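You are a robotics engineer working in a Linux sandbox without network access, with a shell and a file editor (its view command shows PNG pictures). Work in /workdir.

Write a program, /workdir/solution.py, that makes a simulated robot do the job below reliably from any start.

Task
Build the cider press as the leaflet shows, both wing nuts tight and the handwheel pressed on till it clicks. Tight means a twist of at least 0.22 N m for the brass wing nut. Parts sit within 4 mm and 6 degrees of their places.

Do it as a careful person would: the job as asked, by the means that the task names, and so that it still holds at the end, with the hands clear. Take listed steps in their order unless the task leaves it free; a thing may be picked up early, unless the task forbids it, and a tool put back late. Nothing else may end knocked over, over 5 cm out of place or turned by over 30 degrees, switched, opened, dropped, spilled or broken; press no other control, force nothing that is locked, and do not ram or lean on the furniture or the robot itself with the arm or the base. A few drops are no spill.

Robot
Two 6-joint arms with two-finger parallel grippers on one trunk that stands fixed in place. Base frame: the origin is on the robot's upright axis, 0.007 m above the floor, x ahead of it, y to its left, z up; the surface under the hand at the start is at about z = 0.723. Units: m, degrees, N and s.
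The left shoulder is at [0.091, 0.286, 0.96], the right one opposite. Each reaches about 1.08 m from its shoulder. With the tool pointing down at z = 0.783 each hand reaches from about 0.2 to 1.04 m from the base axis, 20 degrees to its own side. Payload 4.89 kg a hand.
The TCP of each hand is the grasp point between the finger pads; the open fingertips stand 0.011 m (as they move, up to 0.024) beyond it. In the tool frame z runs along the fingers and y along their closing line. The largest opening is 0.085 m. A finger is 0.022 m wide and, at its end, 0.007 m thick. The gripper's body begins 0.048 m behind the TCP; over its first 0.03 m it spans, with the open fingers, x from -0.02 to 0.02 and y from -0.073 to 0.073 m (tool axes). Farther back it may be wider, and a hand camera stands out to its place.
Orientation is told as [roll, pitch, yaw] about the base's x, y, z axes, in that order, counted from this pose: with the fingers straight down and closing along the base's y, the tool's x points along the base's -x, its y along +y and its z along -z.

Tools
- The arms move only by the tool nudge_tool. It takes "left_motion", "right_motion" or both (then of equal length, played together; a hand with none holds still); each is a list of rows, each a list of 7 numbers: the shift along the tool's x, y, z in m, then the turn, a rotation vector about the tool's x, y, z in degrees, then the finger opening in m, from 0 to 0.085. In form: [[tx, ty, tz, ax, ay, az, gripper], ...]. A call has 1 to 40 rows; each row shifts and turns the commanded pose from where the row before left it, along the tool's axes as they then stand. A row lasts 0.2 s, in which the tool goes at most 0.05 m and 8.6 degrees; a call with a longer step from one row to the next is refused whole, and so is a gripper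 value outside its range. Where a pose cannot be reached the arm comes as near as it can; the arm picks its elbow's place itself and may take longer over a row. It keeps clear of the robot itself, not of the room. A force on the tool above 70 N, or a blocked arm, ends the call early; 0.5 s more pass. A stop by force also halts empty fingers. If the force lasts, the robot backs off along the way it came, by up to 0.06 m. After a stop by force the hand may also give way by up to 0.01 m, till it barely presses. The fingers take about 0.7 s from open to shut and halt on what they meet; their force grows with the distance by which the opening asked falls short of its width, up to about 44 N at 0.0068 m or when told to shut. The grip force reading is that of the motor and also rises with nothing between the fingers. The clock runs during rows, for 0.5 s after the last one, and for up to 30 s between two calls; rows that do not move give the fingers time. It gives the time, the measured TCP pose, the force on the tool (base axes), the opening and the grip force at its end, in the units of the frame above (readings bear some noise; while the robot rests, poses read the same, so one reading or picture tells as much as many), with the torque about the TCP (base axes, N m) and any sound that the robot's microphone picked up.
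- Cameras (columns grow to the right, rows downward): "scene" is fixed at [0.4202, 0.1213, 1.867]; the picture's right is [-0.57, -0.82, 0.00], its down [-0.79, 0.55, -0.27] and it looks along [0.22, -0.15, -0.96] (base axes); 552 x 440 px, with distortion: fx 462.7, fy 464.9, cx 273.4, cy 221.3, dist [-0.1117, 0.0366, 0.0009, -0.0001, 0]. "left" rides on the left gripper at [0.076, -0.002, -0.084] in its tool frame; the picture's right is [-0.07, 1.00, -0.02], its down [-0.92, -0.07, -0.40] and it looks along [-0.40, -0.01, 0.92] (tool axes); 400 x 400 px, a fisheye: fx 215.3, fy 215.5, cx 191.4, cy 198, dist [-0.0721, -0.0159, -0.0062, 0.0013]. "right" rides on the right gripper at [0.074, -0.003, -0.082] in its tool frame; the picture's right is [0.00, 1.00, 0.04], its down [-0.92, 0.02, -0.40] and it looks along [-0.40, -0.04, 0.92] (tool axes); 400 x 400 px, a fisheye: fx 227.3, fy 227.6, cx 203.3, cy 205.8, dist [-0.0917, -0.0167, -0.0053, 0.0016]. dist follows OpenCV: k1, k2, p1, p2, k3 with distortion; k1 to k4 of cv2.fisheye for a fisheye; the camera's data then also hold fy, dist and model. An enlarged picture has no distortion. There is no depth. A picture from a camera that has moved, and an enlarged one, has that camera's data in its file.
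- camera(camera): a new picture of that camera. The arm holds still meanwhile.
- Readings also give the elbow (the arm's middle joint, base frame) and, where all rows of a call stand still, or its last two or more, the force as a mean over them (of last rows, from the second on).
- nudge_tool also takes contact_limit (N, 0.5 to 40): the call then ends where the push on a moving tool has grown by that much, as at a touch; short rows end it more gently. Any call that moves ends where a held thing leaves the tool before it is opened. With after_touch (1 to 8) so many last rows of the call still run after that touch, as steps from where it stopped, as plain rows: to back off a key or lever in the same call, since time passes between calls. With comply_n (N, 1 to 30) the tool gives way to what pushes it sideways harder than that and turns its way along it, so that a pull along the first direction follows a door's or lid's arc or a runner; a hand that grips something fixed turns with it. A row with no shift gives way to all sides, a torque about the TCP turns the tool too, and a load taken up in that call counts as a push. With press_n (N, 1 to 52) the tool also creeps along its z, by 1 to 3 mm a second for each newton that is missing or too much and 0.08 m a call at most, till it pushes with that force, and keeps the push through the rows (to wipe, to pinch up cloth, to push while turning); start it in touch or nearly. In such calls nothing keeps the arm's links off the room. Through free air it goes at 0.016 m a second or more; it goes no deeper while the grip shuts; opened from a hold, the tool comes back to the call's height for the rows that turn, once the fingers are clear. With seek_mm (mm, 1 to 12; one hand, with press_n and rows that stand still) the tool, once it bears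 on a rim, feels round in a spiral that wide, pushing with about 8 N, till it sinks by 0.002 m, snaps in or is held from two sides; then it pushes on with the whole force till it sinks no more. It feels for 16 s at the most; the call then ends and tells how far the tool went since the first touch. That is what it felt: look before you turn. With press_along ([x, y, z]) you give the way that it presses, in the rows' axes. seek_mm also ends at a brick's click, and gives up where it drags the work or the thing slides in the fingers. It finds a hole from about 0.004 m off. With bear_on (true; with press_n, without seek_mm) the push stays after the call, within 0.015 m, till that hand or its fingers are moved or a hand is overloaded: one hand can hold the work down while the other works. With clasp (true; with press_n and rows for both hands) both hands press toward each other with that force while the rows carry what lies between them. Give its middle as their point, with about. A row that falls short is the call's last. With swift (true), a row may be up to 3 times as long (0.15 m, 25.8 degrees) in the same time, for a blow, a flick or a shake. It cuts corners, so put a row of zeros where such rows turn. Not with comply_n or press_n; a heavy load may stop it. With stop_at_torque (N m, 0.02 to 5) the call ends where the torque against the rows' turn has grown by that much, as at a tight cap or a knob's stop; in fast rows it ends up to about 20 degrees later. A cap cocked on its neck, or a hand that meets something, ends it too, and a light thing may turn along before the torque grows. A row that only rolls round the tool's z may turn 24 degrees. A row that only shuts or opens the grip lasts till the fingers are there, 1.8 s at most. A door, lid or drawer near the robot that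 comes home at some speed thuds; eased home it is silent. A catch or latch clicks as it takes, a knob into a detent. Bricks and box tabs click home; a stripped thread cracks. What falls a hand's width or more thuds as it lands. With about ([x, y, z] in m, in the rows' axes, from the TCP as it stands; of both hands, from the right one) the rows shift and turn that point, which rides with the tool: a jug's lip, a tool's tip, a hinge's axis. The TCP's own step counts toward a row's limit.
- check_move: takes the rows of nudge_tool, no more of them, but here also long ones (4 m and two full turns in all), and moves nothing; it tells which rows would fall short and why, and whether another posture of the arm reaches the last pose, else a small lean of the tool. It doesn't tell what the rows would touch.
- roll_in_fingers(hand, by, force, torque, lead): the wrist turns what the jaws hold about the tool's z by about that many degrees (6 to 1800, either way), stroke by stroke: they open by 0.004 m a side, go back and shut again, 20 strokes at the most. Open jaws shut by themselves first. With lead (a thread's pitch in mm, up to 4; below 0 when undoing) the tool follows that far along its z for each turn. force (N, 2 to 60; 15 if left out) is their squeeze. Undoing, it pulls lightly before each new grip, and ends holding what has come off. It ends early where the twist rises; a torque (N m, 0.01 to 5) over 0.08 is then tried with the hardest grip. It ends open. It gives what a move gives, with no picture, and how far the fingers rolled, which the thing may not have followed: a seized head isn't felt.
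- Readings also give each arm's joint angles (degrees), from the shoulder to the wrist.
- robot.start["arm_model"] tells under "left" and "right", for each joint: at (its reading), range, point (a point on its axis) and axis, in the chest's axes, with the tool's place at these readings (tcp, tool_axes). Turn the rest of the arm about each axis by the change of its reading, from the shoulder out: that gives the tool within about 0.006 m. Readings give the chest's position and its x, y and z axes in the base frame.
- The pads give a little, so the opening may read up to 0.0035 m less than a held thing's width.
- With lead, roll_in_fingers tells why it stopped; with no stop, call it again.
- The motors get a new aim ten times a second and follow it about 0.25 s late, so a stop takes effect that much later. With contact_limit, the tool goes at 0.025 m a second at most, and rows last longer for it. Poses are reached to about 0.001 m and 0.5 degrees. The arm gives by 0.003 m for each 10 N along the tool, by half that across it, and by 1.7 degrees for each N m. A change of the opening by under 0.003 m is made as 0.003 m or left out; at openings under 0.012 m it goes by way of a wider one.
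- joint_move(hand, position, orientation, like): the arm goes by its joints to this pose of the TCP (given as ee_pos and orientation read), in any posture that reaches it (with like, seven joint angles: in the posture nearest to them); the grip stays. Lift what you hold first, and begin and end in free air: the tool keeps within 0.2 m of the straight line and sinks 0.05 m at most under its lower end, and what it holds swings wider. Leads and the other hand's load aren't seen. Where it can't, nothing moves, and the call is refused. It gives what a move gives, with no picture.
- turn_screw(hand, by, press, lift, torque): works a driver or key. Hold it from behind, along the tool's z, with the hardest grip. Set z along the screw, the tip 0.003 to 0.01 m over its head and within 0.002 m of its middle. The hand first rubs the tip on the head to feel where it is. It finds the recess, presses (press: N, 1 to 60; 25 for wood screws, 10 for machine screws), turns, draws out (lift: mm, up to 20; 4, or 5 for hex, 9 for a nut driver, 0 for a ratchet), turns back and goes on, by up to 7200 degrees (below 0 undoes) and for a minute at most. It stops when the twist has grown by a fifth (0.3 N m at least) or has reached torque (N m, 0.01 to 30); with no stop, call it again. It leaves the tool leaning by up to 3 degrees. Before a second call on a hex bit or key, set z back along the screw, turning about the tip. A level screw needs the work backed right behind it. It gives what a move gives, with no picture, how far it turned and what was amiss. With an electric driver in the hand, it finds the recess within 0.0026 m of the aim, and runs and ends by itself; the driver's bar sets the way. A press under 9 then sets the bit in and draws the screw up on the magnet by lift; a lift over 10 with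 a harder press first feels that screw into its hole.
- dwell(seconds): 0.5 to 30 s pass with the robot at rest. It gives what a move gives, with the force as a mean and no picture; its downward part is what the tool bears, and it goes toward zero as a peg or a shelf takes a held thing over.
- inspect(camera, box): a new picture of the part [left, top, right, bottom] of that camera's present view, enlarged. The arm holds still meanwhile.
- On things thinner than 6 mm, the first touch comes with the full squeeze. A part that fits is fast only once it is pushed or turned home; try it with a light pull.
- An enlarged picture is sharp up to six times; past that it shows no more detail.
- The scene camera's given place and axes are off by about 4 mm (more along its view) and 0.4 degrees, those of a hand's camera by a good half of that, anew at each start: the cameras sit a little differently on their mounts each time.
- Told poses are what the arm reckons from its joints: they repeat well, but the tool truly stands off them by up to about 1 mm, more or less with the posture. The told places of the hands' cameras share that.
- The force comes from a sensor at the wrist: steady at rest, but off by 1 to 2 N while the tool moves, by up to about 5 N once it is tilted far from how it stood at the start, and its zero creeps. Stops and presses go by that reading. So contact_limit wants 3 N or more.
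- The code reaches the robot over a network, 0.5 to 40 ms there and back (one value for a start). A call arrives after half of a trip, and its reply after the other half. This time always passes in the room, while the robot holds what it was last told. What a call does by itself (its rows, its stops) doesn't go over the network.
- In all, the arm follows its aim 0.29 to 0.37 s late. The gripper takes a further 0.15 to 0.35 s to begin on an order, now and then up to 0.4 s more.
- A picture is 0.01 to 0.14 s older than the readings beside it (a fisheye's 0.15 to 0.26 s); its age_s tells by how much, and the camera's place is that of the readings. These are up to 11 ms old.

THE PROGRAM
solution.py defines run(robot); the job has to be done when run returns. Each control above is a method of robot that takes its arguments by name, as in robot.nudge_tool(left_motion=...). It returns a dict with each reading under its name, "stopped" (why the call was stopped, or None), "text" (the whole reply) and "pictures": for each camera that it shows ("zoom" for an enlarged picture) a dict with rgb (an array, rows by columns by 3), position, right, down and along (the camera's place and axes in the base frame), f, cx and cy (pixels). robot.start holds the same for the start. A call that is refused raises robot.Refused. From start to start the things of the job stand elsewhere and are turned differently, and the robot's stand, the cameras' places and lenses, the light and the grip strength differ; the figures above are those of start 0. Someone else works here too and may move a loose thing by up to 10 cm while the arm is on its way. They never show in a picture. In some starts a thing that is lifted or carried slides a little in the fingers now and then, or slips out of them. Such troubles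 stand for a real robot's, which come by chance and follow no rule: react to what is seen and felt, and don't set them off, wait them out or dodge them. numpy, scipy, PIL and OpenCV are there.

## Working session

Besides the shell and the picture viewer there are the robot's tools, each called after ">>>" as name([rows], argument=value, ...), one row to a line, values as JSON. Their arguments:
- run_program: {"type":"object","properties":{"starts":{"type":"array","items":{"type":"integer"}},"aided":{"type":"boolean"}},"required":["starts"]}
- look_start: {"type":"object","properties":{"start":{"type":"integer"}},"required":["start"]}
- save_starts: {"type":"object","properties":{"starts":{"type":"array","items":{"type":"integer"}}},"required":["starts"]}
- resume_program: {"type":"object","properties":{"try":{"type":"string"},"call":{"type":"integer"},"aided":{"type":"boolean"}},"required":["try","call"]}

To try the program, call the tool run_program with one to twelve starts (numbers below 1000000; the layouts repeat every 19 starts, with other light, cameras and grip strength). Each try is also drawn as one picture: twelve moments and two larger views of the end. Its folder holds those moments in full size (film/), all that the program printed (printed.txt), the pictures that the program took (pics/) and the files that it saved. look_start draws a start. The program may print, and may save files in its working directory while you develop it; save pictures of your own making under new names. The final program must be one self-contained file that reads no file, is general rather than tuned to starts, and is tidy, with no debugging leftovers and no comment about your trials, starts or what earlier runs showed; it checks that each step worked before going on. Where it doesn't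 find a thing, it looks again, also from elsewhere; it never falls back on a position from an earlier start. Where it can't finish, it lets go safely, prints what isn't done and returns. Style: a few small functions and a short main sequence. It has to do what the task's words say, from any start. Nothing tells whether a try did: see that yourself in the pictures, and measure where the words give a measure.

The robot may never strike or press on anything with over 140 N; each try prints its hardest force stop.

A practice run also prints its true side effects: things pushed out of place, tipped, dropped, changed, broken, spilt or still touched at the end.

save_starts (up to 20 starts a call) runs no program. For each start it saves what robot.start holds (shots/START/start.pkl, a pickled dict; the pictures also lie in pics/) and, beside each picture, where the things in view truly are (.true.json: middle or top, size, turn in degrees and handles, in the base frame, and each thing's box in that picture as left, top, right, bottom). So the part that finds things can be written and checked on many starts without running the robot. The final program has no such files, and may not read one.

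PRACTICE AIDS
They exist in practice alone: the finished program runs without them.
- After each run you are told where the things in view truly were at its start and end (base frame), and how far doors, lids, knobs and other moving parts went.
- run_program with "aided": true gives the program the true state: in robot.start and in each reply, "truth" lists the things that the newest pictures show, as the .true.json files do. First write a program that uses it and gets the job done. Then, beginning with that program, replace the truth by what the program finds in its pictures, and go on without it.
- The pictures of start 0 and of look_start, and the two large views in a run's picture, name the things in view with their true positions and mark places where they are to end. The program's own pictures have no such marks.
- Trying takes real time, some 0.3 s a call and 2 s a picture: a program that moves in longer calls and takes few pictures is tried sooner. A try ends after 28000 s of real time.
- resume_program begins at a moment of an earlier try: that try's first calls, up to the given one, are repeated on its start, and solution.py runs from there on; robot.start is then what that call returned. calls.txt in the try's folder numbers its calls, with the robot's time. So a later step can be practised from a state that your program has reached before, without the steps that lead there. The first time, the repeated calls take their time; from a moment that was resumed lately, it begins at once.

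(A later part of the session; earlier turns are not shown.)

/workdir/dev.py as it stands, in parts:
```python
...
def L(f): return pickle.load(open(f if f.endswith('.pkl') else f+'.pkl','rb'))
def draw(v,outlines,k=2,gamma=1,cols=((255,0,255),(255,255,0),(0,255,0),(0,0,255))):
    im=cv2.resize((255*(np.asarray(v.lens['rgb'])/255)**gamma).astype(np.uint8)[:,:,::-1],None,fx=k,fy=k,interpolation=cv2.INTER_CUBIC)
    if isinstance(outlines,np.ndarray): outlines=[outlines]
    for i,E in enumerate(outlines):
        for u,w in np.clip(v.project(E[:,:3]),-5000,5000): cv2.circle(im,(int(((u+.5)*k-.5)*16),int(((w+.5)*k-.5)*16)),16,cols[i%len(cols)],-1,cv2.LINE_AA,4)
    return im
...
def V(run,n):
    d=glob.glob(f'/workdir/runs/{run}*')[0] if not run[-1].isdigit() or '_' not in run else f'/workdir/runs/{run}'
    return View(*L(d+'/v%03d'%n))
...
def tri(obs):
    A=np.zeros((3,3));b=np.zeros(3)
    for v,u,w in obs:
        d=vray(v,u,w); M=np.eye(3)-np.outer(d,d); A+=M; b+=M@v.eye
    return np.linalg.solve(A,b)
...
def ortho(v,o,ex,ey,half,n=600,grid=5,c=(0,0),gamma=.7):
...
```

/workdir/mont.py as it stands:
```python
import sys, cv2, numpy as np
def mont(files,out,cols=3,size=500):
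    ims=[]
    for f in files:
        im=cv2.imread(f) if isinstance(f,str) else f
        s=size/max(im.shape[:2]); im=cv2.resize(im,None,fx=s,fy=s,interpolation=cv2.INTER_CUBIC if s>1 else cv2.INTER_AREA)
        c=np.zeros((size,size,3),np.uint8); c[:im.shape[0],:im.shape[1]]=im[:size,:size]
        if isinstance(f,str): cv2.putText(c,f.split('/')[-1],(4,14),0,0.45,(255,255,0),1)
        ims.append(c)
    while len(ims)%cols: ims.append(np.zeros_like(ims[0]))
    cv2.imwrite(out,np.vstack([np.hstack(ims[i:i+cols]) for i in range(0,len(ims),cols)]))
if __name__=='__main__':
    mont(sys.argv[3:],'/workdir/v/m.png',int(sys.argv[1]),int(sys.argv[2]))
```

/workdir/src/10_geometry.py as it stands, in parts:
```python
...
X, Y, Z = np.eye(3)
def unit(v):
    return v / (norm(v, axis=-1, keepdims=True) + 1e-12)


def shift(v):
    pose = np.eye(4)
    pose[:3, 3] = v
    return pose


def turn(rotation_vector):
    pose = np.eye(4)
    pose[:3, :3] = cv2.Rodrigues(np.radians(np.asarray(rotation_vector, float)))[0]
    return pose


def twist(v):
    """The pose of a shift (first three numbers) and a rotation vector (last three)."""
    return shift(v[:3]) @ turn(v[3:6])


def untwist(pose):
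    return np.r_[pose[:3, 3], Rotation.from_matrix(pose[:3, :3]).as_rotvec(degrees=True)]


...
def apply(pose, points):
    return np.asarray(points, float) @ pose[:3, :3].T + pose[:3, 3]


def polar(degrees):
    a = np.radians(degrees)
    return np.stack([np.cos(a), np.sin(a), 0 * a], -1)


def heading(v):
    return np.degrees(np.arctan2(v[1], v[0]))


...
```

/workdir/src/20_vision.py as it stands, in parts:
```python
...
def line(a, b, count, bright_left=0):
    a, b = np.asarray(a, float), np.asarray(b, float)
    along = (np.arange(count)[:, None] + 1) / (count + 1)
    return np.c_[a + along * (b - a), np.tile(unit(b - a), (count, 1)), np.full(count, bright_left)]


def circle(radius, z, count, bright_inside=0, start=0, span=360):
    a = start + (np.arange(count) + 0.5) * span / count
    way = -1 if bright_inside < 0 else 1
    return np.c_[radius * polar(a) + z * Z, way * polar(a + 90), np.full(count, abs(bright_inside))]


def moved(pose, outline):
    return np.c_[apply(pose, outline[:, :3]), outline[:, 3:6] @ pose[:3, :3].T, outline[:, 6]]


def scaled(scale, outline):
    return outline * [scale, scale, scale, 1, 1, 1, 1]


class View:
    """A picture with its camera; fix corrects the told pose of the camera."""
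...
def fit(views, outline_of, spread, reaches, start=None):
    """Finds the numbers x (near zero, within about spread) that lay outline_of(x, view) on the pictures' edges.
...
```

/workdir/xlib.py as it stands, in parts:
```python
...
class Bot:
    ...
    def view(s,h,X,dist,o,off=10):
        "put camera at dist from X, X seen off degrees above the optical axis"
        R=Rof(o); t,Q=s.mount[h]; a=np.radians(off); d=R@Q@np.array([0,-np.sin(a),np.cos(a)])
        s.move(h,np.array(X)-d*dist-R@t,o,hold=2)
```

View /workdir/v/m.png

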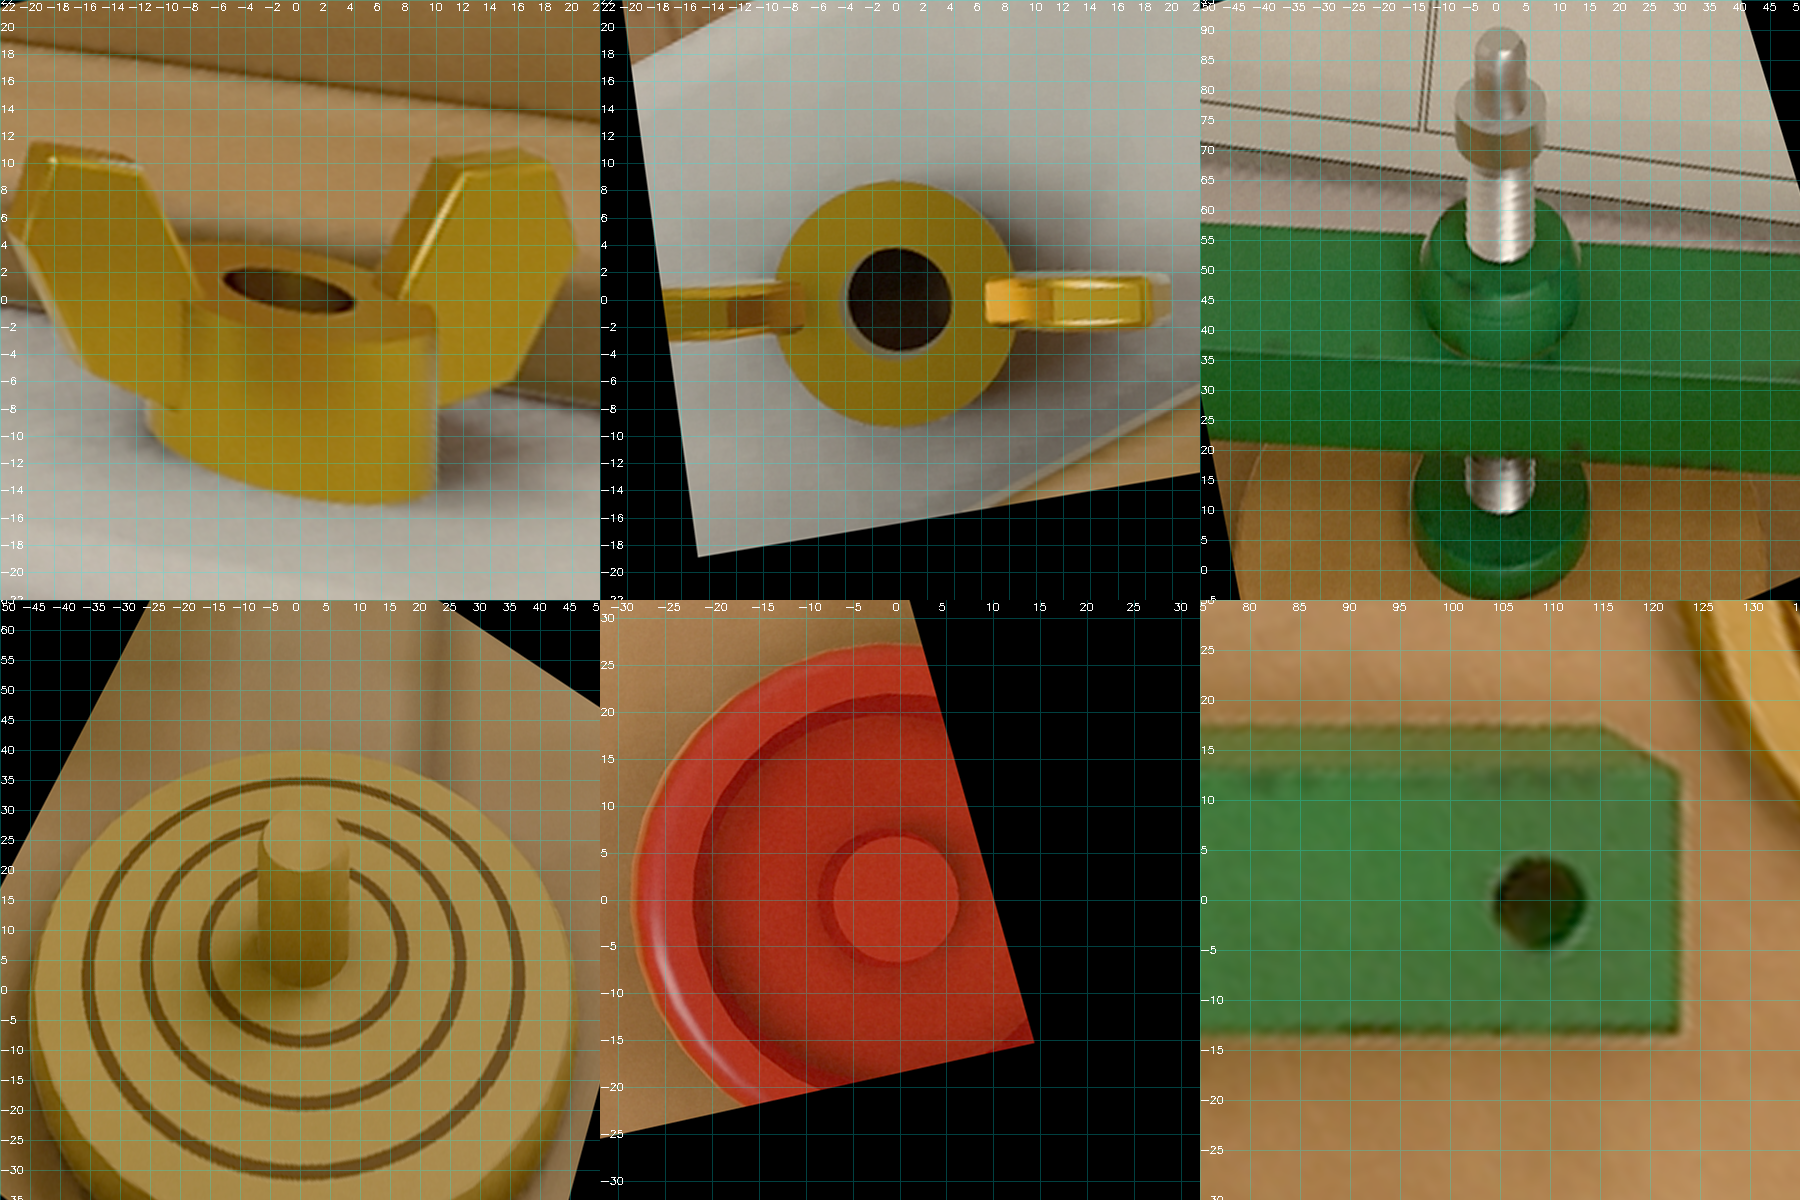

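```bash
cd /workdir
cat > src/45_shapes.py <<'EOF'
# ---------------------------------------------------------------- shapes

class Tube:
    """An upright cylinder, hollow if inner is more than 0."""

    def __init__(self, inner, outer, low, high):
        self.inner, self.outer, self.low, self.high = inner, outer, low, high
        self.edges = np.vstack([circle(r, z, int(12 + 0.7 * r)) for r in (inner, outer) if r for z in (low, high)])
        self.cloud = np.vstack([circle(r, z, int(r) + 1)[:, :3]
                                for r in spaced(inner, outer, 8) for z in spaced(low, high, 8)])

    def holds(self, points):
        radius, z = norm(points[..., :2], axis=-1), points[..., 2]
        return (radius >= self.inner) & (radius < self.outer) & (z > self.low) & (z < self.high)

    def outline(self, eye):
        if self.high - self.low < 8 or norm(eye[:2]) < self.outer + 0.2 * abs(eye[2]):
            return self.edges
        flanks = self.outer * polar(heading(eye) + np.degrees(np.arccos(self.outer / norm(eye[:2]))) * np.array([1, -1]))
        return np.vstack([self.edges] + [line(p + self.low * Z, p + self.high * Z, 4) for p in flanks])


class Slab:
    """A convex polygon in x and z (corners anticlockwise) with a thickness along y."""

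    def __init__(self, corners, thickness):
        self.corners, self.half = np.insert(np.array(corners, float), 1, 0, axis=1), thickness / 2
        following = np.roll(self.corners, -1, axis=0)
        self.outward = unit(np.cross(Y, following - self.corners))
        ends = [(a + y * Y, b + y * Y) for a, b in zip(self.corners, following) for y in (-self.half, self.half)]
        ends += [(a - self.half * Y, a + self.half * Y) for a in self.corners]
        self.edges = np.vstack([line(a, b, int(1.7 * norm(b - a) ** 0.5)) for a, b in ends])
        self.cloud = np.vstack([spaced(a, b, 6) for a, b in ends])

    def holds(self, points):
        within = points @ self.outward.T < (self.corners * self.outward).sum(1)
        return within.all(-1) & (abs(points[..., 1]) < self.half)

    def outline(self, eye):
        return self.edges


def block(length, thickness, low, high):
    return Slab([(-length / 2, low), (length / 2, low), (length / 2, high), (-length / 2, high)], thickness)


def spaced(a, b, gap):
    return np.linspace(a, b, int(np.ceil(norm(np.subtract(b, a)) / gap)) + 1)


class Shape:
    def __init__(self, scale, solids, marks=()):
        self.scale, self.solids, self.marks = scale, solids, list(marks)
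        self.cloud = scale * np.vstack([solid.cloud for solid in solids])
        self.middle = (self.cloud.min(0) + self.cloud.max(0)) / 2

    def outline(self, pose, view):
        """The edges (in the shape's own frame) that it doesn't hide from this view."""
        eye = apply(inv(pose), view.eye) / self.scale
        edges = np.vstack([solid.outline(eye) for solid in self.solids] + self.marks)
        rays = edges[:, None, :3] + np.r_[0.5:8:1, 9:140:2][:, None] * unit(eye - edges[:, None, :3])
        return scaled(self.scale, edges[~np.any([solid.holds(rays).any(1) for solid in self.solids], 0)])

    def refine(self, views, pose, spread, reaches, pivot=None):
        """Fits the pose to the views by shifts and turns in the pivot's axes; returns it and how well it fits."""
        pivot = shift(apply(pose, self.middle)) if pivot is None else pivot
        pose_of = lambda x: pivot @ twist(x) @ inv(pivot) @ pose
        x = np.zeros(6)
        for stage in (reaches, (1.2, 0.8)):
            outlines = {view: self.outline(pose_of(x), view) for view in views}
            x, shares = fit(views, lambda x, view: moved(pose_of(x), outlines[view]), spread, stage, x)
        return pose_of(x), np.mean(shares)


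EOF
cat > t7.py <<'EOF'
from dev import *
s=1.022; v={n:V('009',n) for n in range(1,18)}; ims=[]
def rings(name,ns,sh,T,rz):
    vs=[v[n] for n in ns]; T,q=sh.refine(vs,T,[10,10,10,10,10,0],(6,4,3,2)); print(name,untwist(T),round(q,2))
    for r,z in rz:
        sel={w:(lambda E:E[(abs(norm(E[:,:2],axis=1)/s-r)<.01)&(abs(E[:,2]/s-z)<.01)])(sh.outline(T,w)) for w in vs}
        ws=[w for w in vs if len(sel[w])]
        x,q=fit(ws,lambda x,w:moved(T@shift(x[1]*s*Z),sel[w]*[1+x[0]/r,1+x[0]/r,1,1,1,1,1]),[2,2],(1,.7,.5)); print('   ',(r,z),x+[r,z],np.array(q))
    ims.append(draw(vs[1],moved(T,sh.outline(T,vs[1])),2,.7))
rings('hoop',(4,5),Shape(s,[Tube(68,70.6,0,32.5)]),shift([876,336,734.4]),[(68,32.5),(70.6,32.5),(68,0),(70.6,0)])
rings('plate',(6,7),Shape(s,[Tube(0,45,0,6),Tube(0,7.5,6,25.5)],[circle(r+d*.9,6,24,-d) for r in (16.5,26.3,36) for d in (1,-1)]),shift([848.5,180,734.4]),[(45,6),(45,0),(7.5,25.5)]+[(r+d*.9,6) for r in (16.5,26.3,36) for d in (-1,1)])
rings('steel',(14,15),Shape(s,[Tube(49.5,65.7,12,16.2),Tube(63,65.7,0,16.2)]),shift([830,-450,734])@turn(9*X),[(49.5,16.2),(65.7,16.2),(49.5,12),(65.7,0),(63,0)])
rings('wheel',(12,13),Shape(s,[Tube(22,28,14,25),Tube(0,22,14,20),Tube(0,6.8,20,24.2)]),shift([872,-214.5,734.4]),[(22,25),(22,20),(6.8,24.2),(6.8,20),(28,25),(28,14)])
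wing=[(8.5,3),(15,5.6),(20,15.3),(18,21),(11.5,20.3),(6.3,11)]
nut=Shape(s,[Tube(4,9,0,11),Slab(wing,4),Slab([(-x,z) for x,z in wing[::-1]],4)])
T,q=nut.refine([v[1],v[2],v[3]],shift([607.8,250.5,723])@turn(60*Z),[3,3,3,5,5,5],(2,)); print('nut',untwist(T),q); ims.append(draw(v[2],moved(T,nut.outline(T,v[2])),2,.7))
hole=lambda r,z,o:[moved(shift(k*o*X),circle(r,z,16,-1)) for k in (1,-1)]
bm=Shape(s,[block(248,27,33,47)],hole(5,47,109.5)); vs=[v[8],v[10]]
T,q=bm.refine(vs,shift([893.3,-9,734.4])@turn(95.5*Z),[3,3,0,0,0,3],(3,2)); E={w:bm.outline(T,w) for w in vs}
def mod(x,w):
    e=E[w].copy(); h=e[:,6]>0; c=np.sign(e[h,:1])*109.5*s*X[:2]
    e[h,:2]=(e[h,:2]-c)*(1+x[0]/5)+c*(1+x[1]/109.5); e[~h,0]*=1+x[2]/248; e[~h,1]*=1+x[3]/27; e[:,2]+=np.where(e[:,2]>40,x[4],x[5])*s
    return moved(T@twist([x[6],x[7],0,0,0,x[8]]),e)
x,q=fit(vs,mod,[2]*9,(2,1,.7)); print('beam',x[:6]+[5,109.5,248,27,47,33],q)
cal=L('cal7'); base=cal[1][0]@shift(-37*s*Z); base[2,3]=734.4
p=View(L('runs/003_start0/rack0'),cal[1][2]); ims.append(ortho(p,base[:3,3]+8*Z,base[:3,1]*s,-base[:3,0]*s,100,800,10,(-255,45)))
p=View(L('runs/003_start0/rack1'),cal[1][2]); ims.append(ortho(p,base[:3,3]+8*Z,base[:3,1]*s,-base[:3,0]*s,100,800,10,(-255,45)))
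d='runs/004_start0/';k=400/380; W=lambda n:View(L(d+n),cal[1][2])
print('tip',apply(inv(base),tri([(W('right_pl2'),168*k,208*k),(W('right_pl5'),176*k,220*k),(W('right_pl6'),196*k,220*k)]))/s,'shoulder',apply(inv(base),tri([(W('right_pl2'),115*k,186*k),(W('right_pl5'),156*k,112*k),(W('right_pl6'),193*k,127*k)]))/s)
mont(ims,'v/m.png',4,480)
EOF
python3 t7.py
```

```text
hoop [877.09 335.92 733.64   0.01   0.26   0.  ] 0.68
    (68, 32.5) [68.04 32.32] [0.45 0.71]
    (70.6, 32.5) [70.43 32.45] [0.34 0.99]
    (68, 0) [67.8   0.35] [0.68 0.97]
    (70.6, 0) [70.23 -0.23] [1.]
plate [848.26 180.   735.65   1.22   0.08   0.  ] 0.68
    (45, 6) [44.67  6.13] [0.66 0.67]
    (45, 0) [44.66 -0.64] [0.84]
    (7.5, 25.5) [ 7.49 24.72] [0.53 0.58]
    (15.6, 6) [15.55  6.  ] [1. 1.]
    (17.4, 6) [17.57  5.9 ] [1.   0.95]
    (25.400000000000002, 6) [25.01  5.76] [1.   0.81]
    (27.2, 6) [27.04  5.73] [1.   0.81]
    (35.1, 6) [34.55  5.74] [1.   0.71]
    (36.9, 6) [36.5   5.48] [1.   0.62]
steel [ 831.15 -450.1   732.97    9.15   -0.05    0.  ] 0.6
    (49.5, 16.2) [49.22 15.99] [0.93 0.72]
    (65.7, 16.2) [65.58 16.21] [1.   0.78]
    (49.5, 12) [49.64 13.43] [0.87 0.74]
    (65.7, 0) [66.23  0.34] [0.83]
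    (63, 0) [62.82  0.09] [0.83]
wheel [ 872.6  -215.33  734.04   -1.97   -1.8     0.  ] 0.8
    (22, 25) [21.97 24.85] [1.   0.51]
    (22, 20) [22.21 20.19] [0.7  0.71]
    (6.8, 24.2) [ 6.77 24.03] [1.   0.67]
    (6.8, 20) [ 6.38 19.69] [1.   0.86]
    (28, 25) [27.88 25.01] [0.85 0.72]
    (28, 14) [28.01 14.12] [1.  0.9]
nut [608.46 250.52 722.86  -0.21  -0.67  62.14] 0.8434293370701361
beam [  4.26 109.45 246.97  26.64  45.68  31.21] [np.float64(0.8913043478260869), np.float64(0.9710144927536232)]
tip [  0.63 109.85 182.88] shoulder [  0.83 109.97 156.65]
```

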